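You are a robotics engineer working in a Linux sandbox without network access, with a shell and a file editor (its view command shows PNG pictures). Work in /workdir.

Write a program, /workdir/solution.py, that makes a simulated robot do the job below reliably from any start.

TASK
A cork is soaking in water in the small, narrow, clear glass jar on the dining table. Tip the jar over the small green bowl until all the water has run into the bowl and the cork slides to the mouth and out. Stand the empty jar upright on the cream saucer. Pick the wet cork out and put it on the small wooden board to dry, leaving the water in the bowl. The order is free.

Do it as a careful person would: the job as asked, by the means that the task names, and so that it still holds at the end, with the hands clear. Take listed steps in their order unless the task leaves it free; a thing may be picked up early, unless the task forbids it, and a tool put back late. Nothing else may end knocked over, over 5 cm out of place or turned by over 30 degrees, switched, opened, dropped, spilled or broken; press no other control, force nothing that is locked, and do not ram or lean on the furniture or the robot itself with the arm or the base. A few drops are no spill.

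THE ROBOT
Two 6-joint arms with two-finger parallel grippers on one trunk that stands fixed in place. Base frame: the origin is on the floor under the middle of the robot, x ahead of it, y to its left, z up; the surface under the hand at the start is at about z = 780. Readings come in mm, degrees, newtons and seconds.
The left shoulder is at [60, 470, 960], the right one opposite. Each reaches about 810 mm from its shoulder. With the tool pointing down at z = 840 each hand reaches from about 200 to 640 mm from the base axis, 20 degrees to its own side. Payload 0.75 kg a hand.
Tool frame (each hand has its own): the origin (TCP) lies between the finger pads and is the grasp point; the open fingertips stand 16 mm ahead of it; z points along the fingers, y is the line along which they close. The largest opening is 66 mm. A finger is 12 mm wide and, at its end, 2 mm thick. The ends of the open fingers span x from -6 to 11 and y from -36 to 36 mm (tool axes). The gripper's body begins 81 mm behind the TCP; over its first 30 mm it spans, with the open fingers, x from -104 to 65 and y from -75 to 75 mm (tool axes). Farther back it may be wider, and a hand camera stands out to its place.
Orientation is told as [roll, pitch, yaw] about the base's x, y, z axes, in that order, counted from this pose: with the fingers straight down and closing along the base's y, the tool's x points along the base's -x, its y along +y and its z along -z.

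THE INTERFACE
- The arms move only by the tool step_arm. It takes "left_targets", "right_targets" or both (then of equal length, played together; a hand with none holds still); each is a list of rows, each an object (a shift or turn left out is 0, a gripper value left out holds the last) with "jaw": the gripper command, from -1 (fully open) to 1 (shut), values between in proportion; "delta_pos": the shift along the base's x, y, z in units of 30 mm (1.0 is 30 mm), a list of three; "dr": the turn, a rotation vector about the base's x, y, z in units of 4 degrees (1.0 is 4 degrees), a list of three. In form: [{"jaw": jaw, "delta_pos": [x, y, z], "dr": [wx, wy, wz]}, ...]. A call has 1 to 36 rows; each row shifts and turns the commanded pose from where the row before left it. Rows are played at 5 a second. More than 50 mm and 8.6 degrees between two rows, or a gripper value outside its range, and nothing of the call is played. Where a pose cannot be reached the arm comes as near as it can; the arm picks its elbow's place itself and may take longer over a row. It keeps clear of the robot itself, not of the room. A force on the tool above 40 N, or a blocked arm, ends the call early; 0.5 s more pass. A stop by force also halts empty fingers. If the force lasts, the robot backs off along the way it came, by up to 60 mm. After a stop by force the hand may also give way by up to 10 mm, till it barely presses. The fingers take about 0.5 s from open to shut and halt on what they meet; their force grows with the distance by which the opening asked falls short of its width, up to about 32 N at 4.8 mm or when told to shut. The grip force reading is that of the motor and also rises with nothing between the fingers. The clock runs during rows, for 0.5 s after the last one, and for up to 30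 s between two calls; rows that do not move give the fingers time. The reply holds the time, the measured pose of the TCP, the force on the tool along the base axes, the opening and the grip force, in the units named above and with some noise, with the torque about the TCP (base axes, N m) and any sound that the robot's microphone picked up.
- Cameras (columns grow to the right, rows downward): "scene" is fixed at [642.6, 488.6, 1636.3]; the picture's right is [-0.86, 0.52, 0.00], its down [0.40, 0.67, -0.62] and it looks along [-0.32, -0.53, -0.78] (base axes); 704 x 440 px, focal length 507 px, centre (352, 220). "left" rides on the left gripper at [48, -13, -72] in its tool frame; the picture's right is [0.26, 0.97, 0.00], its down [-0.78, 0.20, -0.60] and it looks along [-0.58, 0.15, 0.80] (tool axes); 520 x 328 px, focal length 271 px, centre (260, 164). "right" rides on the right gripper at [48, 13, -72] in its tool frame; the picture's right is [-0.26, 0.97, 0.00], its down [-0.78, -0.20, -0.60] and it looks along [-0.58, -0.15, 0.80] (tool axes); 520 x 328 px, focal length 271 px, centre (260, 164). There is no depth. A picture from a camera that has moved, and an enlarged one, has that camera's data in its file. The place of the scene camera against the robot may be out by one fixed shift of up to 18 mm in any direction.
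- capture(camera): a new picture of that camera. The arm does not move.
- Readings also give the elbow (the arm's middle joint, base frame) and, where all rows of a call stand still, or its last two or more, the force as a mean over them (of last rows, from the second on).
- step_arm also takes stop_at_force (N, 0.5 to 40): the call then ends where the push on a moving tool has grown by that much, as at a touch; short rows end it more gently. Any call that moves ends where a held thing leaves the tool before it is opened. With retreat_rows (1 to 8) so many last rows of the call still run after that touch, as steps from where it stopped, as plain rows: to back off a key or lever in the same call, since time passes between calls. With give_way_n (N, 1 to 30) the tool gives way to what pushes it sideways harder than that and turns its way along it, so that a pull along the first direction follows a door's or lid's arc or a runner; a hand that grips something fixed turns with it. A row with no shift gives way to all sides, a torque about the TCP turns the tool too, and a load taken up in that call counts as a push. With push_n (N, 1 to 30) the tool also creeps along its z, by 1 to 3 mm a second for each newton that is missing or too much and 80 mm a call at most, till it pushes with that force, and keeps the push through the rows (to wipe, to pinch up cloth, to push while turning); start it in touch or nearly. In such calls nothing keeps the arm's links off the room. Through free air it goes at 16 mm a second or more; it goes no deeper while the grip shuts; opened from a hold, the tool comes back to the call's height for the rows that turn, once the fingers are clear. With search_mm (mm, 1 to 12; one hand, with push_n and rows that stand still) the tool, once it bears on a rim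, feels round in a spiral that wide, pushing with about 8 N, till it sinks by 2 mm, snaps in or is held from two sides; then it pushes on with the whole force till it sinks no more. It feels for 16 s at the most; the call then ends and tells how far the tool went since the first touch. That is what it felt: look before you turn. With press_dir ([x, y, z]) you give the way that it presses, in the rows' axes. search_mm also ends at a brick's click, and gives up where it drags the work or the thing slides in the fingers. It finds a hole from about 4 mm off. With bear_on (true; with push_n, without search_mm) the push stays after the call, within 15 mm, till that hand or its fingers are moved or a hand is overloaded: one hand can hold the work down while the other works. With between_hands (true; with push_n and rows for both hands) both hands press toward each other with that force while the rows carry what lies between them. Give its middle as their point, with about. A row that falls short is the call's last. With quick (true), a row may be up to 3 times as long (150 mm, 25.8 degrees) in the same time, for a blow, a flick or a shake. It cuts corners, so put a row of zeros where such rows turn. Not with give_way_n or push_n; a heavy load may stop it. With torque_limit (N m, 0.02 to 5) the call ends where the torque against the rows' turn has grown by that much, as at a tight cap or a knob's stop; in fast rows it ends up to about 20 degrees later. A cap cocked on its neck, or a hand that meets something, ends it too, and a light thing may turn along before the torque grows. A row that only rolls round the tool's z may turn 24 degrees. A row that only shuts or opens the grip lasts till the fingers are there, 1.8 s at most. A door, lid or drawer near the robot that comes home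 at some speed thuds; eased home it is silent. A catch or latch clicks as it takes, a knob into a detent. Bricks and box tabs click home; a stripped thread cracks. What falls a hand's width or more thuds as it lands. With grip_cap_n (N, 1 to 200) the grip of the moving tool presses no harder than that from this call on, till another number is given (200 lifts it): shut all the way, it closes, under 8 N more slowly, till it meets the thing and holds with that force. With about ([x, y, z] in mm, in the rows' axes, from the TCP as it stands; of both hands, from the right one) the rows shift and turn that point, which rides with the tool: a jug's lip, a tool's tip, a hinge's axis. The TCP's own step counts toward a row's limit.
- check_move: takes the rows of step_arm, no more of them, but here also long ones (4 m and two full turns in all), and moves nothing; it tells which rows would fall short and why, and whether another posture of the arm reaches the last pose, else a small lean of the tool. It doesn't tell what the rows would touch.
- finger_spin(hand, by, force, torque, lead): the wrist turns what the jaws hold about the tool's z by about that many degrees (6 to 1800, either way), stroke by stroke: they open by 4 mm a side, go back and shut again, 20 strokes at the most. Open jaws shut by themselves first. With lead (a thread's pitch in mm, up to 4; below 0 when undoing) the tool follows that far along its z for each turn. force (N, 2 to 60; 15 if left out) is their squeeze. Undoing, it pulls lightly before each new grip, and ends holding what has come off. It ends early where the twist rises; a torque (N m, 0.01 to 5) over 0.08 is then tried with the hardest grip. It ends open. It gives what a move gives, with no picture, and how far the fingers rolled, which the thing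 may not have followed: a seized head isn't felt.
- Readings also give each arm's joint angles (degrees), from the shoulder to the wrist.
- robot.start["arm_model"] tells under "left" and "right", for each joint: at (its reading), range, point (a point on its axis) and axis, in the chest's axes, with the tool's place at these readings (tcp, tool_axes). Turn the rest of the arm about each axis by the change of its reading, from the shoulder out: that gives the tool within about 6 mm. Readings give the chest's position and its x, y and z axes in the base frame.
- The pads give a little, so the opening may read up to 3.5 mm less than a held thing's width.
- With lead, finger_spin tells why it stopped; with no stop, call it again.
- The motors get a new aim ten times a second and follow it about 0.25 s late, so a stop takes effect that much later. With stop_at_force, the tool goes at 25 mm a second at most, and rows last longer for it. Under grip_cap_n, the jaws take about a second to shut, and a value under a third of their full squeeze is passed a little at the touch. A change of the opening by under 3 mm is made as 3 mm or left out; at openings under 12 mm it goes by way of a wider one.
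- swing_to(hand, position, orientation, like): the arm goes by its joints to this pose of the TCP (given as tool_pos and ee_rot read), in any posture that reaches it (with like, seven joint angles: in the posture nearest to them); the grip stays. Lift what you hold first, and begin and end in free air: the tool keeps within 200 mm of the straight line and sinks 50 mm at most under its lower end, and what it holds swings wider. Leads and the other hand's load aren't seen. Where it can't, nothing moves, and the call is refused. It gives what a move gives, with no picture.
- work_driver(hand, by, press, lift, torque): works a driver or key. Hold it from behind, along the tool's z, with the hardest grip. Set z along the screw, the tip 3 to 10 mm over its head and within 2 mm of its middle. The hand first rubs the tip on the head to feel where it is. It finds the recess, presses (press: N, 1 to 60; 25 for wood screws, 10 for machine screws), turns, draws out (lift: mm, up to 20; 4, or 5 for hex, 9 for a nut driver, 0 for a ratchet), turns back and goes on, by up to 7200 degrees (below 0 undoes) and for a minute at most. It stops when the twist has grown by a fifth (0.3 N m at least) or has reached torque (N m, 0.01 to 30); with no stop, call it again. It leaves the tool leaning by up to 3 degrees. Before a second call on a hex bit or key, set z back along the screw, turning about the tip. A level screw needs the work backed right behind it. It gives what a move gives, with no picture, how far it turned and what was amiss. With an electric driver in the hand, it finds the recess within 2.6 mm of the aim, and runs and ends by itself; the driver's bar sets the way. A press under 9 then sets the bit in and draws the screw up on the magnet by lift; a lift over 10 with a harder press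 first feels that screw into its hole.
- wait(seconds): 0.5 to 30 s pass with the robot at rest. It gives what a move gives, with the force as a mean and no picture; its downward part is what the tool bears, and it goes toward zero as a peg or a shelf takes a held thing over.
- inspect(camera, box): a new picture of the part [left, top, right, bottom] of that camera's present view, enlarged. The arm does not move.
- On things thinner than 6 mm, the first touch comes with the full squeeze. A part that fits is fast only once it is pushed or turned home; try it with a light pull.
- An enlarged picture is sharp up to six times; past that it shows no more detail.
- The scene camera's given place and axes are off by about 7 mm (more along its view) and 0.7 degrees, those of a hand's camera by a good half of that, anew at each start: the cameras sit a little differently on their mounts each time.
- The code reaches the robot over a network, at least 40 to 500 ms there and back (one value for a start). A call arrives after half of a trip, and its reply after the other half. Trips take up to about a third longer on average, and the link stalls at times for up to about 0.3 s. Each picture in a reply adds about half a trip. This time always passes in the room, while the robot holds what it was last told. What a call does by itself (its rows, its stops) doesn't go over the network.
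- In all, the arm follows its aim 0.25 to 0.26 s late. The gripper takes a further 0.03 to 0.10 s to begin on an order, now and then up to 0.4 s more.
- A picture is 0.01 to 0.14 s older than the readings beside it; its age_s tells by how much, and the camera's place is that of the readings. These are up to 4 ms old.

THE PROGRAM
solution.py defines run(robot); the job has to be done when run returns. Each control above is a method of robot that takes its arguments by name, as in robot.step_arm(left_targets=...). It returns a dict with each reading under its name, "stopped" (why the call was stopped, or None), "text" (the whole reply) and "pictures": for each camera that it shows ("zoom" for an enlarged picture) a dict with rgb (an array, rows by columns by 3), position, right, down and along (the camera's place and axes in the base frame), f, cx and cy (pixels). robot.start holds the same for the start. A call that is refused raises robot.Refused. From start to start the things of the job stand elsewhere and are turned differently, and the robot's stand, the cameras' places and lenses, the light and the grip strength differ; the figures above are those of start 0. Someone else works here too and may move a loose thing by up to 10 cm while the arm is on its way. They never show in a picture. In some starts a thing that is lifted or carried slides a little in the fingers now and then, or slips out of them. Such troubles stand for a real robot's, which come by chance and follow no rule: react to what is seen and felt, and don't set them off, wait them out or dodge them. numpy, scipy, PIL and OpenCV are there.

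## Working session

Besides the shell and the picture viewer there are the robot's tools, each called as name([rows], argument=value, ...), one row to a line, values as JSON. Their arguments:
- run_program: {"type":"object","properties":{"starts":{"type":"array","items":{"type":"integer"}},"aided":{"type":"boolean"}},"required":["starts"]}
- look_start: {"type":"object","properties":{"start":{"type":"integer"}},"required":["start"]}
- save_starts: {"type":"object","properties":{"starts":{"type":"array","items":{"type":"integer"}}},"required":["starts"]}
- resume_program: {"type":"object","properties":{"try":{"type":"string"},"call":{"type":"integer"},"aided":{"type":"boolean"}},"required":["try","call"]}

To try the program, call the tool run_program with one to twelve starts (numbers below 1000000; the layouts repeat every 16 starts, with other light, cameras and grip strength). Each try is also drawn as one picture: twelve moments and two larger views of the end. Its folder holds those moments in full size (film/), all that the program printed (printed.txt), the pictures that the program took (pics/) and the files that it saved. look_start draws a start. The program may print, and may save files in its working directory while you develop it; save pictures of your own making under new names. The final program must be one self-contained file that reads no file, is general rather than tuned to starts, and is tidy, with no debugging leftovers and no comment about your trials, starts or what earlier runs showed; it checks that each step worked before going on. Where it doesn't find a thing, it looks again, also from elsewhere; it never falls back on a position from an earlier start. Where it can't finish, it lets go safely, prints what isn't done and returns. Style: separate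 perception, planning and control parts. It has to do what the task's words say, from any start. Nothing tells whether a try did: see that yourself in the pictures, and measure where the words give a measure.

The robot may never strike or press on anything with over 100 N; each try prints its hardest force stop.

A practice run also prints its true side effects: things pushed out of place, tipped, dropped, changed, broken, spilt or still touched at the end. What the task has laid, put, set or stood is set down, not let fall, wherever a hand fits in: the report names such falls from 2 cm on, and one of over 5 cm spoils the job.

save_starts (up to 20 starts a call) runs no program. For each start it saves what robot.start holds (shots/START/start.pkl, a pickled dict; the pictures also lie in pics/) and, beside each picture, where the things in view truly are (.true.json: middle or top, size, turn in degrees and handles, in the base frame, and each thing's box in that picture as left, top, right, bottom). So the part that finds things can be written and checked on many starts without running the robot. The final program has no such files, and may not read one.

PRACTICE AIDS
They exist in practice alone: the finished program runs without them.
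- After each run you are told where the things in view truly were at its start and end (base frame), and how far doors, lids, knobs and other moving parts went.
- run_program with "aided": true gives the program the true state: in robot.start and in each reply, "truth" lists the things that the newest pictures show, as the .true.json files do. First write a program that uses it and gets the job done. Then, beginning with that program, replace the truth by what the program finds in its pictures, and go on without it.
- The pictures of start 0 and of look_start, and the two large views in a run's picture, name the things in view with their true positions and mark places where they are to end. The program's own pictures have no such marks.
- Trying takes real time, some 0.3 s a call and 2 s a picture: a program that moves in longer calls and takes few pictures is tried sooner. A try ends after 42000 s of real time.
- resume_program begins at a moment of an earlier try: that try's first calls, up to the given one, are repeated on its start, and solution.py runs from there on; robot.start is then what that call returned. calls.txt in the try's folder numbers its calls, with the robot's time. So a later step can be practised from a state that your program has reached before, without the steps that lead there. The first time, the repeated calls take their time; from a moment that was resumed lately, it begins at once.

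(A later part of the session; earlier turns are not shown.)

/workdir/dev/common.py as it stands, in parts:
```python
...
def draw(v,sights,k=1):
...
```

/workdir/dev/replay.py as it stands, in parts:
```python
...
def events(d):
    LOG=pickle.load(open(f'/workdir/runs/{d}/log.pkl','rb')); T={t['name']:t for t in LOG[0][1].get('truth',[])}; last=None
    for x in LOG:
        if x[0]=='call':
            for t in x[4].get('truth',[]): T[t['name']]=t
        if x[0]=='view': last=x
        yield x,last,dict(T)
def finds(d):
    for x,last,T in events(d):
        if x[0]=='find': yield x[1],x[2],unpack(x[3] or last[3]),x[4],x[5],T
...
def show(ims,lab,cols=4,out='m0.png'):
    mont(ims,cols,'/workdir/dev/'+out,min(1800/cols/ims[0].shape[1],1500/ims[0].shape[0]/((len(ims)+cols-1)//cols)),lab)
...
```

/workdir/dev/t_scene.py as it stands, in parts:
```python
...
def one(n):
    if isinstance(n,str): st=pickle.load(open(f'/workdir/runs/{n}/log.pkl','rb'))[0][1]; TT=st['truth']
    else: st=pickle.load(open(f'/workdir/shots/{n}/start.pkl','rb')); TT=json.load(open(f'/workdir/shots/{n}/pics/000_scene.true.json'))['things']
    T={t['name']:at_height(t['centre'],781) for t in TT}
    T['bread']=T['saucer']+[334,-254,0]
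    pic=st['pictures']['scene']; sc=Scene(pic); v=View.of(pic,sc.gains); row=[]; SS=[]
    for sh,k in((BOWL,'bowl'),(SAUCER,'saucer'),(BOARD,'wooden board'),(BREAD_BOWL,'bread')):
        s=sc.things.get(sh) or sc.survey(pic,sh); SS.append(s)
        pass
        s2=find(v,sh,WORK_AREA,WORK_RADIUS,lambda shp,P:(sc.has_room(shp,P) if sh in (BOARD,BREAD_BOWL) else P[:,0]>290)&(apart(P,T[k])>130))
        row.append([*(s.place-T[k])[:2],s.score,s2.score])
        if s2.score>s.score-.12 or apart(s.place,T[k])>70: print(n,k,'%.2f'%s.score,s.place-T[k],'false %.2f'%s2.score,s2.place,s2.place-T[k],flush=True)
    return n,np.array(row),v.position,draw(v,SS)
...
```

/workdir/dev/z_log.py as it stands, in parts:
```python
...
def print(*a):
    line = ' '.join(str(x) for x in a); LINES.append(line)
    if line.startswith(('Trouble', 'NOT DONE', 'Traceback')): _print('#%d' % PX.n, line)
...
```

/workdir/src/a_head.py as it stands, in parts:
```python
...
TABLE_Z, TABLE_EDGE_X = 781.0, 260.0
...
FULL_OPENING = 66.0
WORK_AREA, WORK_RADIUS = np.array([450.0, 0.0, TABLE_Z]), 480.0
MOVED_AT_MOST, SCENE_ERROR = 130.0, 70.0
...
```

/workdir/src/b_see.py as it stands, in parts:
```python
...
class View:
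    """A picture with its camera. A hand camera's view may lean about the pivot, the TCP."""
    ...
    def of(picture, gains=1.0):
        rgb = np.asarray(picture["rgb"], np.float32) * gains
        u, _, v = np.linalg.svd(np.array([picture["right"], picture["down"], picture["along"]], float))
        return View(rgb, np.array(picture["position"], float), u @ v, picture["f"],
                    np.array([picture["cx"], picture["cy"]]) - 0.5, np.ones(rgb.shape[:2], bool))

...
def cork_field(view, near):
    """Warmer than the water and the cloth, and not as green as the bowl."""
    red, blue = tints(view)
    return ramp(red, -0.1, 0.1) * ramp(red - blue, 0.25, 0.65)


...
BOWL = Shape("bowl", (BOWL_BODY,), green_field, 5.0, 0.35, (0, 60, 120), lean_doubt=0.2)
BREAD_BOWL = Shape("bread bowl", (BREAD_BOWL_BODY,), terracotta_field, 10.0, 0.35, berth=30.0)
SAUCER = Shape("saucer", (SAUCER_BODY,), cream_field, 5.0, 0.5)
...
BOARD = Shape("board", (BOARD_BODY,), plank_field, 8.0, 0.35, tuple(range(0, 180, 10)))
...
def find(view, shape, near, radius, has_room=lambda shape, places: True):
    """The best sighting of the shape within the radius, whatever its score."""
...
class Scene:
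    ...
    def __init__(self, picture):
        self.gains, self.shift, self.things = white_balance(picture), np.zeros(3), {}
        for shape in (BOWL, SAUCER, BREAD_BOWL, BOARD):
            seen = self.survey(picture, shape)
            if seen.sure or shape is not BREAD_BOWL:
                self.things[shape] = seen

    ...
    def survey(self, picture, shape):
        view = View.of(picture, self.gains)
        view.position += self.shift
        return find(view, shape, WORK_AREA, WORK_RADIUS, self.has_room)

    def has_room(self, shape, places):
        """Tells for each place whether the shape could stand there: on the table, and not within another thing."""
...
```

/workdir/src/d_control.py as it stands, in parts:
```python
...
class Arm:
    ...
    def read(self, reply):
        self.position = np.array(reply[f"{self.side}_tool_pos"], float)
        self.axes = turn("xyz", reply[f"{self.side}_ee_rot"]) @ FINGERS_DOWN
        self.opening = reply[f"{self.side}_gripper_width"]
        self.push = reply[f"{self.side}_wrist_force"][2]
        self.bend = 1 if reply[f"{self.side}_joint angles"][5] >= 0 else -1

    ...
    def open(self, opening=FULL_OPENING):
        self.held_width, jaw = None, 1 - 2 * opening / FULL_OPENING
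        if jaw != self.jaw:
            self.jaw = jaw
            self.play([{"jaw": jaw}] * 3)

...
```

View /workdir/dev/m0.png

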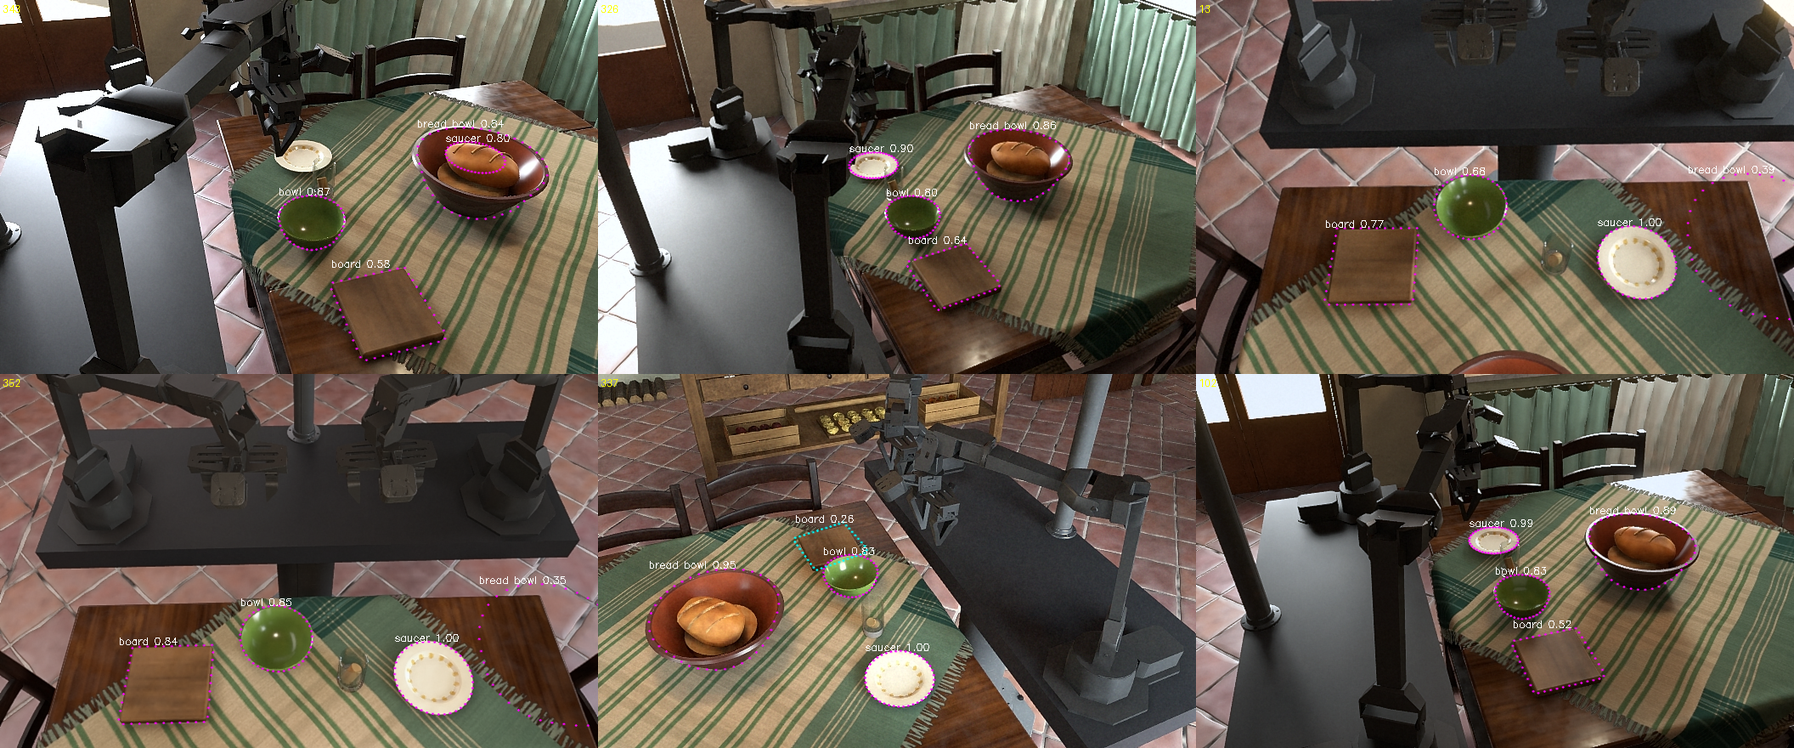

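```bash
cd /workdir; python - <<'EOF'
def sub(p, a, b):
    s=open(p).read(); assert s.count(a)==1,(p,a,s.count(a)); open(p,'w').write(s.replace(a,b))
sub('src/a_head.py',"np.array([450.0, 0.0, TABLE_Z]), 480.0","np.array([300.0, 0.0, TABLE_Z]), 480.0")
p='src/b_see.py'
sub(p,"for shape in (BOWL, SAUCER, BREAD_BOWL, BOARD):","for shape in (BOWL, BREAD_BOWL, SAUCER, BOARD):")
sub(p,'''        view = View.of(picture, self.gains)
        view.position += self.shift
        return find(view, shape, WORK_AREA, WORK_RADIUS, self.has_room)
''','''        """The things of the job are within reach. The bread bowl matters as far as it is near the bowl."""
        view = View.of(picture, self.gains)
        view.position += self.shift
        return find(view, shape, self[BOWL].place if shape is BREAD_BOWL else WORK_AREA, WORK_RADIUS, self.has_room)
''')
sub(p,"terracotta_field, 10.0, 0.35, berth","terracotta_field, 10.0, 0.4, berth")
sub('dev/t_scene.py',"s2=find(v,sh,WORK_AREA,WORK_RADIUS,lambda shp,P:(sc.has_room(shp,P) if sh in (BOARD,BREAD_BOWL) else P[:,0]>290)","s2=find(v,sh,sc[BOWL].place if sh is BREAD_BOWL else WORK_AREA,WORK_RADIUS,lambda shp,P:(sc.has_room(shp,P) if sh is not BOWL else P[:,0]>290)")
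EOF
cd dev; time python t_scene.py; grep -h "true cork" ../runs/01[01]_*/log.txt | grep -v "tilt \(3\|8[5-9]\|9[0-5]\|1[01]\)" | awk '{$1="";print}' | awk -F'[][]' '{split($2,a," "); if (a[3]<815) print}' | sort | uniq | head -30; python - <<'EOF'
import sys; sys.path.insert(0,'/workdir/dev')
from replay import *
for d in sorted(os.listdir('/workdir/runs')):
    if d[:3] not in('005','010','011'): continue
    try:
        for x,last,T in events(d):
            if x[0]=='find' and x[2]=='CORK_IN_BOWL':
                c=T['cork']; r=np.array(c['centre'][:2])-T['bowl']['centre'][:2]; print(d,'r %.0f z %.0f tilt %s'%(np.linalg.norm(r),c['centre'][2]-786,c['tilt'])); break
    except Exception as e: print(d,e)
EOF
```

```text
102 wooden board 0.52 [22.8 11.2 -0. ] false 0.53 [ 382.2 -475.9  781. ] [ -37.8 -195.9   -0. ]
109 bread 0.41 [-12.3   0.6   0. ] false 0.41 [ 432.6 -540.1  781. ] [-371.4 -466.1   -0. ]
13 bread 0.26 [-19.1  22.   -0. ] false 0.24 [388.4 362.3 781. ] [-415.6  436.3   -0. ]
337 wooden board 0.25 [-13.5  -8.7   0. ] false 0.25 [ 414.4 -470.1  781. ] [  -5.6 -240.1    0. ]
352 bread 0.25 [-397.4 -425.     0. ] false 0.25 [ 406.6 -449.   781. ] [-397.4 -425.     0. ]
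bowl abs err max [46. 46. 54.] rel to bowl max 0.0 scores [0.49 0.49 0.52 0.53 0.56] false [0.12 0.14 0.14 0.15] least margin [0.38 0.4  0.47 0.49]
saucer abs err max [48. 52. 61.] rel to bowl max 15.0 scores [0.74 0.84 0.9  0.9  0.92] false [0.54 0.57 0.58 0.62] least margin [0.28 0.35 0.38 0.38]
board abs err max [45. 45. 60.] rel to bowl max 19.0 scores [0.25 0.41 0.44 0.45 0.46] false [0.42 0.43 0.51 0.53] least margin [-0.01 -0.    0.13  0.14]
bread abs err max [ 63.  67. 582.] rel to bowl max 585.0 scores [0.25 0.26 0.41 0.44 0.47] false [0.46 0.48 0.58 0.62] least margin [-0.    0.    0.02  0.15]
 cork [ 388. -139. 805.] tilt 180 yaw -14.0
 cork [ 392. -142. 805.] tilt 180 yaw -15.0
 cork [ 396. -101. 805.] tilt 180 yaw -65.0
 cork [ 397. -103. 805.] tilt 180 yaw -64.0
 cork [ 424. -145. 798.] tilt 84 yaw -84.0
 cork [ 429. -143. 801.] tilt 76 yaw -94.0
 cork [412. -31. 798.] tilt 96 yaw 165.0
 cork [420.0, 120.0, 809.0]
 cork [420.0, 120.0, 810.0]
 cork [420.0, 120.0, 811.0]
 cork [519. -7. 806.] tilt 128 yaw -28.0
 cork [538. -94. 805.] tilt 180 yaw 16.0
 cork [540. -97. 805.] tilt 180 yaw 18.0
005_start16 r 16 z 12 tilt 90
005_start18 r 14 z 12 tilt 90
005_start19 r 12 z 11 tilt 90
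005_start21 r 16 z 19 tilt 180
005_start23 r 4 z 12 tilt 90
005_start24 r 13 z 11 tilt 90
005_start25 r 27 z 19 tilt 124
005_start27 r 15 z 12 tilt 90
005_start28 r 25 z 18 tilt 118
005_start29 r 15 z 11 tilt 90
005_start31 r 3 z 11 tilt 90
010_start17 r 20 z 11 tilt 90
010_start18 r 15 z 12 tilt 90
010_start19 r 10 z 12 tilt 90
010_start20 r 12 z 11 tilt 90
010_start22 r 18 z 19 tilt 180
010_start23 r 10 z 11 tilt 91
010_start24 r 17 z 19 tilt 180
010_start25 r 7 z 11 tilt 90
010_start26 r 18 z 12 tilt 90
010_start28 r 8 z 10 tilt 90
010_start29 r 12 z 11 tilt 90
010_start30 r 11 z 12 tilt 90
011_start200 r 6 z 12 tilt 91
011_start201 r 31 z 20 tilt 128
011_start202 r 12 z 12 tilt 90
011_start203 r 5 z 10 tilt 90
011_start204 r 19 z 11 tilt 90
011_start205 r 12 z 12 tilt 90
011_start206 r 16 z 19 tilt 180
011_start207 r 21 z 12 tilt 90
011_start208 r 9 z 11 tilt 90
011_start209 r 12 z 12 tilt 90
011_start210 r 9 z 11 tilt 90
011_start211 r 18 z 12 tilt 90
real	2m39.197s
user	5m11.430s
sys	0m0.535s
```

```bash
cd /workdir/dev; cat > t_one.py <<'EOF'
from replay import *
ims=[];lab=[]
for a in sys.argv[1:]:
    d,nn=a.split('#')
    for n,name,v,(near,radius,aa,k),(place,yaw,score,lean,*rest),T in finds(d):
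        if n==int(nn) and name.startswith('CORK'):
            s=find(v,getattr(M,name),near,radius); print(a,s.score,s.place,s.yaw,T['cork'],T['bowl']['centre'],v.position)
            ims+=[draw(v,[s],2),cv2.resize(np.repeat((np.clip(cork_field(v,near),0,1)*255).astype(np.uint8)[...,None],3,2),None,fx=2,fy=2)]; lab+=[a,a]
show(ims,lab,2)
EOF
python t_one.py 011_start201#49 011_start201#67 | cut -c1-600
```

```text
011_start201#49 0.5739866892496744 [517.6  -3.2 786. ] 94.5204743897693 {'name': 'cork', 'centre': [519.0, -7.0, 806.0], 'size': [23.0, 23.0, 40.0], 'yaw': -28.0, 'tilt': 128, 'foot_top_z': [781.0, 831.0]} [504.0, -34.0, 811.0] [426.6 -86.8 956.9]
011_start201#67 0.6101482137044271 [516.8  -1.1 786. ] 100.216642995995 {'name': 'cork', 'centre': [519.0, -7.0, 806.0], 'size': [23.0, 23.0, 40.0], 'yaw': -27.0, 'tilt': 128, 'foot_top_z': [781.0, 831.0]} [504.0, -34.0, 811.0] [479.6 -82.3 928.5]
```

View /workdir/dev/m0.png

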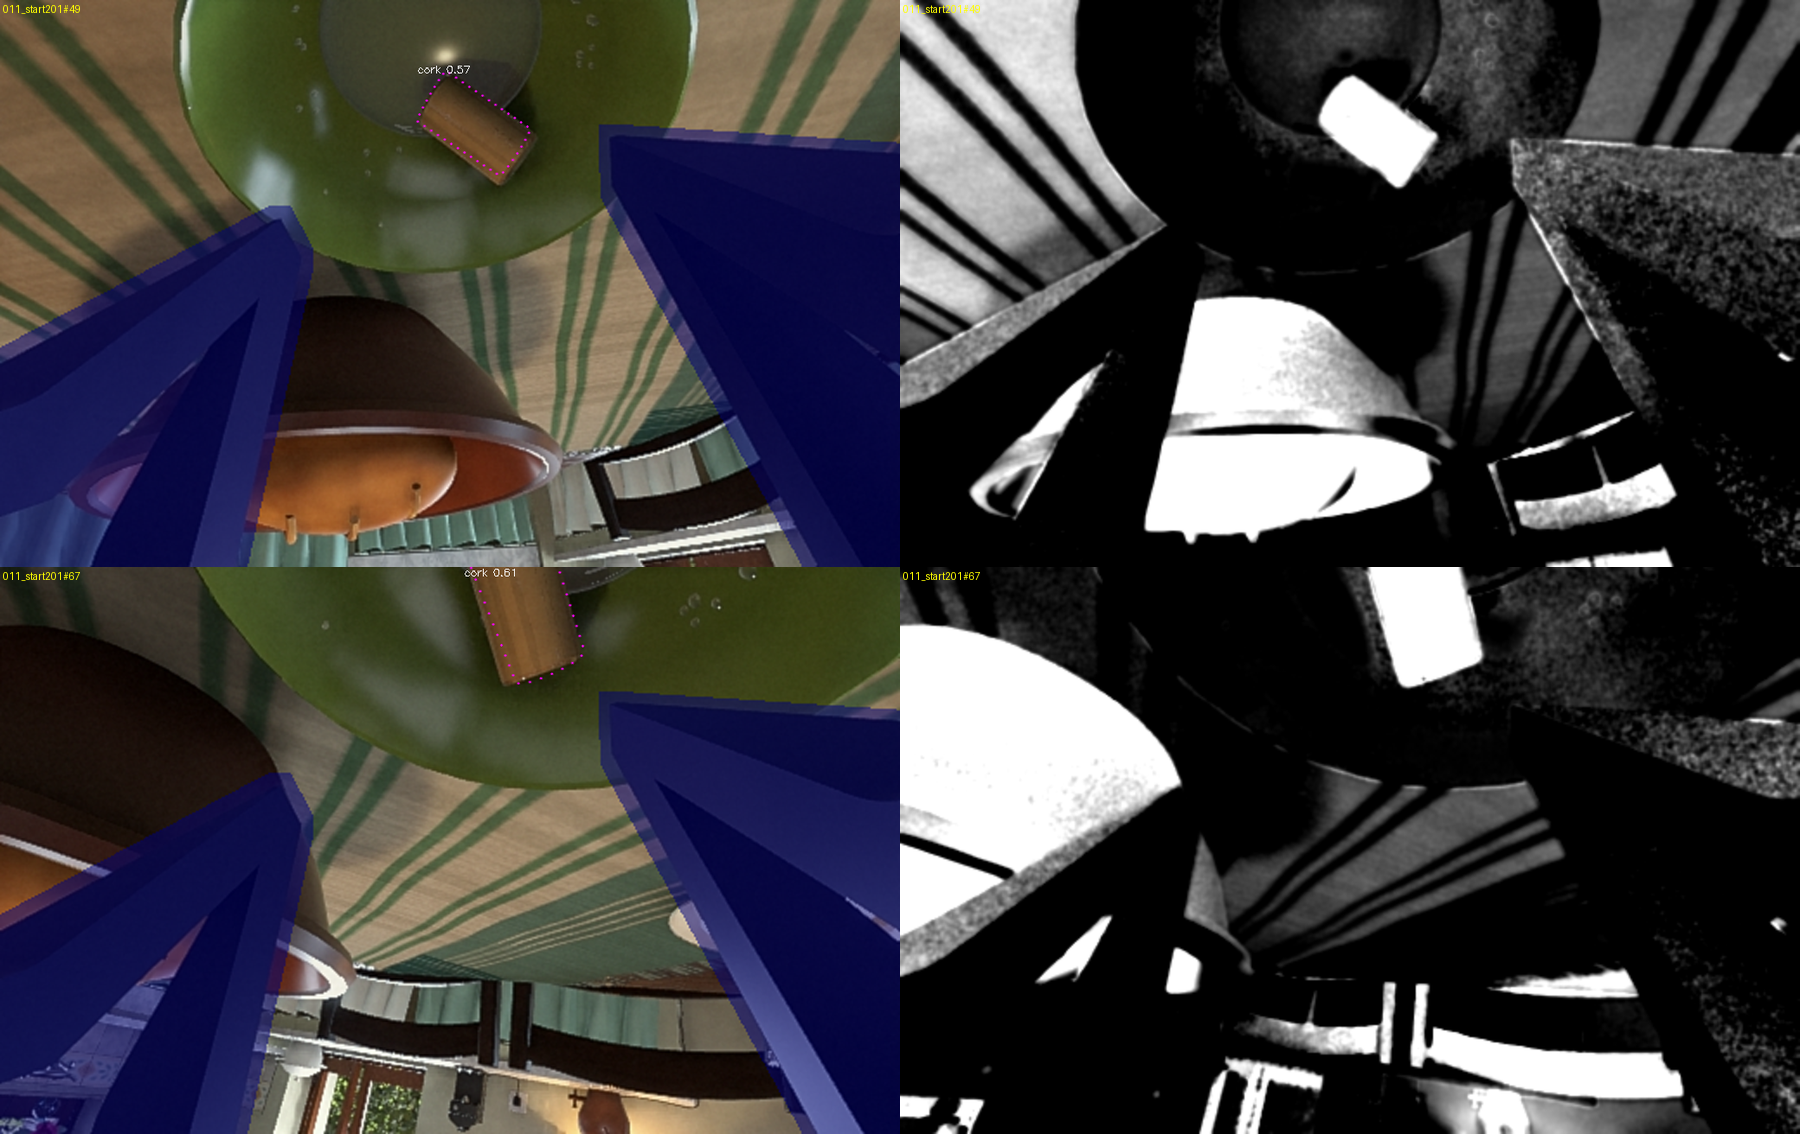

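```bash
cd /workdir; ls; wc -l src/*; cat src/a_head.py src/b_see.py
```

```text
dev
pics
runs
shots
solution.py
src
start0
   87 src/a_head.py
  398 src/b_see.py
  204 src/c_plan.py
  185 src/d_control.py
  235 src/e_job.py
 1109 total
"""Empty a jar of water and a cork into a bowl, stand the jar on a saucer, put the cork on a board.

Lengths are in mm and angles in degrees, in the base frame unless said otherwise.
The arms' readings are off by several mm and degrees, differently in each posture, so every
grasp and set-down is steered by the hand's own camera from close to its final posture.
"""
from dataclasses import dataclass, replace

import cv2
import numpy as np
from scipy.optimize import least_squares
from scipy.spatial.transform import Rotation

TABLE_Z, TABLE_EDGE_X = 781.0, 260.0
JAR_RADIUS, JAR_HEIGHT = 26.0, 95.0
BOWL_RADIUS, BOWL_HEIGHT, BOWL_FLOOR = 70.0, 61.0, 5.0
SAUCER_RADIUS, SAUCER_HEIGHT, SAUCER_FLOOR = 75.0, 17.0, 5.0
BOARD_SIDES, BOARD_HEIGHT = (160.0, 150.0), 20.0
CORK_RADIUS, CORK_LENGTH = 11.5, 40.0
FULL_OPENING = 66.0
WORK_AREA, WORK_RADIUS = np.array([300.0, 0.0, TABLE_Z]), 480.0
MOVED_AT_MOST, SCENE_ERROR = 130.0, 70.0


class Trouble(Exception):
    """A step could not be done."""


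# ======================================================================== geometry

UP = np.array([0.0, 0.0, 1.0])
FINGERS_DOWN = np.diag([-1.0, 1.0, -1.0])


def turn(axes, angles):
    return Rotation.from_euler(axes, angles, degrees=True).as_matrix()


def turn_by(vector):
    return Rotation.from_rotvec(vector, degrees=True).as_matrix()


def turn_between(first, second):
    """The rotation vector that takes one orientation to the other."""
    return Rotation.from_matrix(second @ first.T).as_rotvec(degrees=True)


def angle_between(first, second):
    return np.linalg.norm(turn_between(first, second))


def tool_axes(heading, dip, roll=0.0):
    """Fingers toward the heading and dipped below level, rolled about their own axis."""
    return turn("ZY", [heading, dip - 90]) @ FINGERS_DOWN @ turn("z", roll)


def heading_of(vector):
    return np.degrees(np.arctan2(vector[1], vector[0]))


def level(heading):
    return np.array([np.cos(np.radians(heading)), np.sin(np.radians(heading)), 0.0])


def apart(first, second):
    """Distance as seen from above."""
    return np.linalg.norm(np.asarray(first)[..., :2] - np.asarray(second)[..., :2], axis=-1)


def at_height(point, z):
    return np.array([point[0], point[1], z], float)


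def rings(profile, count=48):
    """Points on a solid of revolution, from its (radius, height) pairs."""
    angle = np.linspace(0, 2 * np.pi, count, endpoint=False)
    return np.vstack([np.c_[r * np.cos(angle), r * np.sin(angle), np.full(count, z)] for r, z in profile])


def lattice(xs, ys, zs):
    return np.array([[x, y, z] for x in xs for y in ys for z in zs], float)


def ramp(value, low, high):
    return np.clip((value - low) / (high - low), 0, 1)


# ======================================================================== perception

@dataclass
class View:
    """A picture with its camera. A hand camera's view may lean about the pivot, the TCP."""
    rgb: np.ndarray
    position: np.ndarray
    axes: np.ndarray
    focal: float
    centre: np.ndarray
    free: np.ndarray
    pivot: np.ndarray = None

    @staticmethod
    def of(picture, gains=1.0):
        rgb = np.asarray(picture["rgb"], np.float32) * gains
        u, _, v = np.linalg.svd(np.array([picture["right"], picture["down"], picture["along"]], float))
        return View(rgb, np.array(picture["position"], float), u @ v, picture["f"],
                    np.array([picture["cx"], picture["cy"]]) - 0.5, np.ones(rgb.shape[:2], bool))

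    def depth(self, points):
        return (points - self.position) @ self.axes[2]

    def project(self, points):
        local = (points - self.position) @ self.axes.T
        return local[..., :2] / np.maximum(local[..., 2:], 1.0) * self.focal + self.centre

    def scale(self, point):
        """Pixels for each mm at that point."""
        return self.focal / max(self.depth(point), 30.0)

    def leaned(self, lean):
        if self.pivot is None:
            return self
        rotation = turn_by([lean[0], lean[1], 0.0])
        return replace(self, position=self.pivot + rotation @ (self.position - self.pivot),
                       axes=self.axes @ rotation.T)

    def shows(self, pixels):
        height, width = self.free.shape
        inside = ((pixels > 2) & (pixels < [width - 3, height - 3])).all(-1)
        return inside & lookup(self.free, pixels)

    def cover(self, points):
        """The mask of the pixels within the convex outline of the points."""
        mask = np.zeros(self.free.shape, np.uint8)
        pixels = np.clip(self.project(points), -1e4, 1e4).round().astype(np.int32)
        return cv2.fillConvexPoly(mask, cv2.convexHull(pixels), 1) > 0

    def limited_to(self, thing):
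        within = self.leaned(thing.lean).cover(thing.points()).astype(np.uint8)
        return replace(self, free=self.free & (cv2.erode(within, np.ones((13, 13), np.uint8)) > 0))


def lookup(image, pixels):
    index = np.clip(pixels + 0.5, 0, [image.shape[1] - 1, image.shape[0] - 1]).astype(np.int32)
    return image[index[..., 1], index[..., 0]]


def interpolate(image, pixels):
    return cv2.remap(image, pixels.astype(np.float32), None, cv2.INTER_LINEAR, borderMode=cv2.BORDER_REPLICATE)


def blurred(image, sigma):
    return cv2.GaussianBlur(image, (0, 0), sigma)


def tints(view):
    """Log ratios of red and of blue to green, which hardly depend on the lighting."""
    log = np.log(blurred(view.rgb, 0.8) + 4)
    return log[..., 0] - log[..., 1], log[..., 2] - log[..., 1]


def white_balance(picture):
    """Gains for a camera's colours that give the cloth's beige stripes their usual tints."""
    view = View.of(picture)
    red, blue = tints(view)
    least, most = cv2.erode(red, np.ones((11, 11))), cv2.dilate(red, np.ones((5, 5)))
    beige = (least < np.minimum(red - 0.2, 0)) & (most < red + 0.03) & (blue < -0.1) & (view.rgb[..., 1] > 50)
    if beige.sum() < 500:
        return 1.0
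    return np.exp([0.15 - np.median(red[beige]), 0.0, -0.245 - np.median(blue[beige])], dtype=np.float32)


# Each field is high on its thing and falls by about 1 or more across the thing's outline.

def green_field(view, near):
    red, blue = tints(view)
    return ramp(-blue, 0.42, 0.66) * ramp(-red, -0.2, -0.05)


def cream_field(view, near):
    return np.log(blurred(view.rgb[..., 2], 0.7) + 10) / 0.4


def plank_field(view, near):
    """Redder than the cloth, without its stripes, and less red than the table."""
    red, _ = tints(view)
    width = 2 * int(22 * view.scale(near)) + 1
    unstriped = cv2.morphologyEx(red, cv2.MORPH_OPEN, cv2.getStructuringElement(cv2.MORPH_ELLIPSE, (width, width)))
    return (ramp(red, 0.19, 0.29) + ramp(unstriped, 0.08, 0.22)) / 2 * (1 - ramp(red, 0.45, 0.56))


def terracotta_field(view, near):
    return tints(view)[0] / 0.3


def cork_field(view, near):
    """Warmer than the water and the cloth, and not as green as the bowl."""
    red, blue = tints(view)
    return ramp(red, -0.1, 0.1) * ramp(red - blue, 0.25, 0.65)


def finger_field(view):
    """The fingers are darker or greyer than what lies behind them."""
    red, blue = tints(view)
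    return np.clip(blue - red / 2, -0.35, 0.0) / 0.25 - np.log(blurred(view.rgb.mean(2), 0.7) + 40) / 0.5


def glass_field(view, near):
    """Dimming, in the mix of colours that best cancels the cloth's pattern around the place."""
    rgb = blurred(view.rgb, 0.8)
    around = view.cover(near + rings([(110, 0)], 12)) & view.free
    if around.sum() < 200:
        around = view.free
    slopes = np.vstack([cv2.Sobel(rgb, -1, dx, 1 - dx)[around][::3] for dx in (0, 1)]).astype(float)
    colour = np.median(rgb[around][::3], axis=0)
    weight = np.ones(len(slopes))
    for _ in range(3):
        mix = np.linalg.solve((slopes * weight[:, None]).T @ slopes + np.eye(3), colour)
        mix /= mix @ colour
        left_over = np.abs(slopes @ mix)
        weight = 1 / (1 + (left_over / (3 * np.median(left_over) + 1e-9)) ** 2)
    return -np.log(np.maximum(rgb @ mix.astype(np.float32), 0.15)) / 0.1


@dataclass(frozen=True, eq=False)
class Shape:
    """Convex bodies about a thing's foot, one for each way it may look.

    The margin is the width compared across the outline. The doubts tell how far a fit may
    change the thing's height and the view's lean. The berth is kept when passing the thing.
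    """
    name: str
    bodies: tuple
    field: object
    margin: float
    least_score: float
    yaws: tuple = (0.0,)
    height_doubt: float = 8.0
    lean_doubt: float = 2.5
    berth: float = 15.0
    support: "Shape" = None


JAR_BODY = rings([(JAR_RADIUS - 1, 0), (JAR_RADIUS, 3), (JAR_RADIUS, JAR_HEIGHT)])
BOWL_BODY = rings([(BOWL_RADIUS, BOWL_HEIGHT - 1), (68, 45), (59, 25), (43, 8), (30, 0)]) * [1.02, 0.97, 1]
BREAD_BOWL_BODY = rings([(140, 108), (138, 100), (112, 35), (85, 0)])
SAUCER_BODY = rings([(SAUCER_RADIUS, SAUCER_HEIGHT - 1), (45, 0)])
BOARD_BODY = lattice([-0.5, 0.5], [-0.5, 0.5], [0.1, 0.9]) * [*BOARD_SIDES, BOARD_HEIGHT]
STANDING_CORK = rings([(CORK_RADIUS - 0.7, 0), (CORK_RADIUS - 0.7, CORK_LENGTH - 1)], 24)
CORK_TOP = STANDING_CORK[24:]
LYING_CORK = (STANDING_CORK - CORK_LENGTH / 2 * UP)[:, ::-1] + CORK_RADIUS * UP
LEANING_CORK = (STANDING_CORK - CORK_LENGTH / 2 * UP) @ turn("y", 65).T + (CORK_RADIUS + 7) * UP

JAR = Shape("jar", (JAR_BODY,), glass_field, 1.5, 0.6)
BOWL = Shape("bowl", (BOWL_BODY,), green_field, 5.0, 0.35, (0, 60, 120), lean_doubt=0.2)
BREAD_BOWL = Shape("bread bowl", (BREAD_BOWL_BODY,), terracotta_field, 10.0, 0.4, berth=30.0)
SAUCER = Shape("saucer", (SAUCER_BODY,), cream_field, 5.0, 0.5)
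JAR_ON_SAUCER = replace(JAR, least_score=0.45, support=SAUCER)
BOARD = Shape("board", (BOARD_BODY,), plank_field, 8.0, 0.35, tuple(range(0, 180, 10)))
CORK_ON_CLOTH = Shape("cork", (LYING_CORK, STANDING_CORK), cork_field, 2.5, 0.5,
                      tuple(range(0, 360, 15)), height_doubt=0.3, lean_doubt=0.05)
CORK_IN_BOWL = replace(CORK_ON_CLOTH, bodies=(LYING_CORK, STANDING_CORK, LEANING_CORK))
CORK_ON_BOARD = replace(CORK_ON_CLOTH, bodies=(LYING_CORK, STANDING_CORK, CORK_TOP), field=cream_field)


@dataclass
class Sighting:
    """Where a thing's foot is, how well its outline matched, and how the view had to lean."""
    shape: Shape
    body: np.ndarray
    place: np.ndarray
    yaw: float = 0.0
    score: float = -1.0
    lean: tuple = (0.0, 0.0)

    @property
    def sure(self):
        return self.score >= self.shape.least_score

    @property
    def radius(self):
        return apart(self.body, 0 * UP).max()

    @property
    def height(self):
        return self.body[:, 2].max()

    def points(self):
        return self.body @ turn("z", self.yaw).T + self.place


def outline(view, points, count):
    """Evenly spread points on the outline of a convex body, with their outward image normals."""
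    pixels = view.project(points)
    hull = cv2.convexHull(pixels.astype(np.float32), returnPoints=False)[:, 0]
    after = np.roll(hull, -1)
    edges = pixels[after] - pixels[hull]
    lengths = np.linalg.norm(edges, axis=1) + 1e-9
    ends = np.cumsum(lengths)
    along = (np.arange(count) + 0.5) / count * ends[-1]
    edge = np.searchsorted(ends, along)
    share = ((ends[edge] - along) / lengths[edge])[:, None]
    normals = edges[edge][:, ::-1] * [1, -1] / lengths[edge][:, None]
    return points[hull[edge]] * share + points[after[edge]] * (1 - share), normals


def match(view, field, pixels, normals, margin):
    """The mean drop of the field across the visible part of an outline, from -1 to 1."""
    inner, outer = pixels - margin * normals, pixels + margin * normals
    seen = view.shows(pixels)
    drop = np.clip(lookup(field, inner) - lookup(field, outer), -1, 1)
    return (drop * seen).sum(-1) / np.maximum(seen.sum(-1), 0.55 * seen.shape[-1])


def search(view, field, shape, body, near, radius, has_room):
    """The best matching place and yaw on a grid around a place."""
    step = max(shape.margin, 0.7 / view.scale(near))
    cell = np.arange(-5.5, 6) * step
    offsets = lattice(cell, cell, [0])
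    cells = np.arange(-np.ceil(radius / step / 12), np.ceil(radius / step / 12) + 1) * 12 * step
    margin = max(1.5, shape.margin * view.scale(near))
    field = blurred(field, margin / 3)
    best = Sighting(shape, body, near)
    for yaw in shape.yaws if np.ptp(body[:, 0]) > np.ptp(body[:, 1]) + 1 else (0.0,):
        turned = body @ turn("z", yaw).T
        for middle in near + lattice(cells, cells, [0]):
            within = (apart(middle + offsets, near) <= radius) & has_room(shape, middle + offsets)
            if not within.any() or view.depth(middle + turned).min() < 20:
                continue
            points, normals = outline(view, middle + turned, 48)
            scores = match(view, field, view.project(points + offsets[within, None]), normals, margin)
            if scores.max() > best.score:
                best = Sighting(shape, body, middle + offsets[within][scores.argmax()], yaw, scores.max())
    return best


def edges_near(view, field, pixels, normals, reach):
    """Along each normal, the steepest drop of the field: its pixel, and a weight from 0 to 1."""
    steps = np.linspace(-reach, reach, 2 * int(2 * reach) + 1)
    profiles = interpolate(field, pixels[:, None] + steps[:, None] * normals[:, None])
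    drops = -np.gradient(cv2.GaussianBlur(profiles, (9, 1), 1.5), steps, axis=1)
    pick = (np.minimum(drops, 1.0) * (1 - 0.5 * (steps / reach) ** 2) + 0.01 * drops).argmax(1)
    found = pixels + steps[pick, None] * normals
    return found, ramp(drops[np.arange(len(pick)), pick], 0.02, 0.2) * view.shows(found) * view.shows(pixels)


def refine(view, field, guess):
    """Fit place, yaw and the view's lean to the edges along the outline."""
    shape = guess.shape
    start = np.r_[guess.place, guess.yaw, guess.lean]
    doubt = np.array([30, 30, 0.3 if view.pivot is None else shape.height_doubt, 40, *[shape.lean_doubt] * 2])
    margin = max(1.5, shape.margin * view.scale(guess.place))
    state = start
    for reach in (2 * margin + 3, margin + 2, margin / 2 + 2, 2.5):
        leaned, rotation = view.leaned(state[4:]), turn("z", state[3])
        points, normals = outline(leaned, guess.body @ rotation.T + state[:3], 120)
        found, weight = edges_near(view, field, leaned.project(points), normals, reach)
        body = (points - state[:3]) @ rotation

        def misfit(x):
            pixels = view.leaned(x[4:]).project(body @ turn("z", x[3]).T + x[:3])
            miss = ((pixels - found) * normals).sum(1) / (reach / 3)
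            return np.r_[weight * miss / np.sqrt(1 + miss ** 2) * 0.8, (x - start) / doubt]

        state = least_squares(misfit, state, x_scale=doubt, max_nfev=12).x
    fitted = replace(guess, place=state[:3], yaw=state[3], lean=state[4:])
    leaned = view.leaned(fitted.lean)
    points, normals = outline(leaned, fitted.points(), 120)
    return replace(fitted, score=match(view, field, leaned.project(points), normals, margin))


def find(view, shape, near, radius, has_room=lambda shape, places: True):
    """The best sighting of the shape within the radius, whatever its score."""
    if shape.support:
        view = view.limited_to(find(view, shape.support, at_height(near, TABLE_Z), radius + SAUCER_RADIUS))
    if shape.field is glass_field:
        view = replace(view, free=view.free & (tints(view)[0] < 0.4) & (green_field(view, near) < 0.5))
    field = shape.field(view, near).astype(np.float32)
    guesses = [search(view, field, shape, body, near, radius, has_room) for body in shape.bodies]
    return max((refine(view, field, guess) if guess.score > 0 else guess for guess in guesses),
               key=lambda seen: seen.score)


def share(view, field, points):
    """Of the visible pixels within the points' outline, the part where a field is high."""
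    within = view.cover(points) & view.free
    return (field(view, points.mean(0))[within] > 0.6).sum() / max(within.sum(), 1)


class Scene:
    """Where the things stand: roughly by the scene camera, then better by the hands' cameras."""

    def __init__(self, picture):
        self.gains, self.shift, self.things = white_balance(picture), np.zeros(3), {}
        for shape in (BOWL, BREAD_BOWL, SAUCER, BOARD):
            seen = self.survey(picture, shape)
            if seen.sure or shape is not BREAD_BOWL:
                self.things[shape] = seen

    def __getitem__(self, shape):
        return self.things[shape]

    def __iter__(self):
        return iter(self.things.values())

    def survey(self, picture, shape):
        """The things of the job are within reach. The bread bowl matters as far as it is near the bowl."""
        view = View.of(picture, self.gains)
        view.position += self.shift
        return find(view, shape, self[BOWL].place if shape is BREAD_BOWL else WORK_AREA, WORK_RADIUS, self.has_room)

    def has_room(self, shape, places):
        """Tells for each place whether the shape could stand there: on the table, and not within another thing."""
        radius = apart(shape.bodies[0], 0 * UP).max()
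        room = places[:, 0] > TABLE_EDGE_X + radius / 2
        for thing in self:
            if thing.shape not in (shape, shape.support) and shape is not thing.shape.support:
                room &= apart(places, thing.place) > max(radius, thing.radius) + min(radius, thing.radius) / 3
        return room

    def note(self, seen):
        """Take a hand's sighting. The first one tells by how much the scene camera is out."""
        if not self.shift.any() and seen.shape in self.things:
            error = (seen.place - self[seen.shape].place) * [1, 1, 0]
            self.shift = error * (np.linalg.norm(error) < SCENE_ERROR)
            self.things = {thing.shape: replace(thing, place=thing.place + self.shift) for thing in self}
        self.things[seen.shape] = seen


# One finger's visible edge in tool axes, y counted from its pad: back, tip, tip, back.
FINGER_EDGE = np.array([[25.1, 28.8, -57.0], [11.3, -0.2, 11.9], [1.4, -0.4, 11.2], [-23.2, 6.4, -57.0]])


def finger_edges(opening):
    edge = FINGER_EDGE + [0, opening / 2, 0]
    return [edge * [1, side, 1] for side in (-1, 1)]


def without_fingers(view, axes, opening):
    """The mask of the pixels that the fingers do not hide."""
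    hidden = np.zeros(view.free.shape, np.uint8)
    for edge in finger_edges(opening):
        far_corner = np.array([edge[3, 0], 3 * edge[0, 1], edge[3, 2]])
        hidden |= view.cover(np.vstack([edge, far_corner]) @ axes.T + view.pivot)
    return cv2.dilate(hidden, np.ones((13, 13), np.uint8)) == 0


def mount_shift(view, field, axes, opening):
    """How far the camera truly sits from its given place, in tool axes."""
    points, tangents = [], []
    for side, edge in zip((1, -1), finger_edges(opening)):
        for start, end, first, last in ((1, 0, 0.02, 0.3), (1, 2, 0.15, 0.85), (2, 3, 0.02, 0.3)):
            points.append(edge[start] + np.linspace(first, last, 14)[:, None] * (edge[end] - edge[start]))
            tangents.append(np.tile((edge[end] - edge[start]) * side * np.sign(end - start), (14, 1)))
    points = np.vstack(points) @ axes.T + view.pivot
    tangents = view.project(points + 0.01 * np.vstack(tangents) @ axes.T) - view.project(points)
    normals = tangents[:, ::-1] * [1, -1] / np.linalg.norm(tangents, axis=1)[:, None]
    across = np.arange(-10.0, 10.1, 1.0)
    shifts = lattice(across, across, np.arange(-21.0, 21.1, 1.5)) @ view.axes
    shift = shifts[match(view, blurred(field, 1.0), view.project(points - shifts[:, None]), normals, 3.0).argmax()]
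    for reach in (5.0, 3.0):
        found, weight = edges_near(view, field, view.project(points - shift), normals, reach)
        shift = least_squares(lambda x: weight * ((view.project(points - x) - found) * normals).sum(1),
                              shift, loss="cauchy").x
    return axes.T @ shift


class HandCamera:
    """Turns a hand's pictures into views. The open fingers in them tell how the camera sits on its mount."""

    def __init__(self, picture, position, axes, opening):
        view = View.of(picture)
        self.place, self.axes = axes.T @ (view.position - position), view.axes @ axes
        self.gains, self.shift, self.finger_fields = white_balance(picture), np.zeros(3), []
        self.view(picture, opening)

    def view(self, picture, opening):
        view = View.of(picture, self.gains)
        axes = view.axes.T @ self.axes
        view.pivot = view.position - axes @ self.place
        if opening > FULL_OPENING - 2 and len(self.finger_fields) < 6:
            self.finger_fields.append(finger_field(view))
            self.shift = mount_shift(view, np.mean(self.finger_fields, axis=0), axes, FULL_OPENING)
        view.position = view.position + axes @ self.shift
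        view.free = without_fingers(view, axes, opening)
        return view
```

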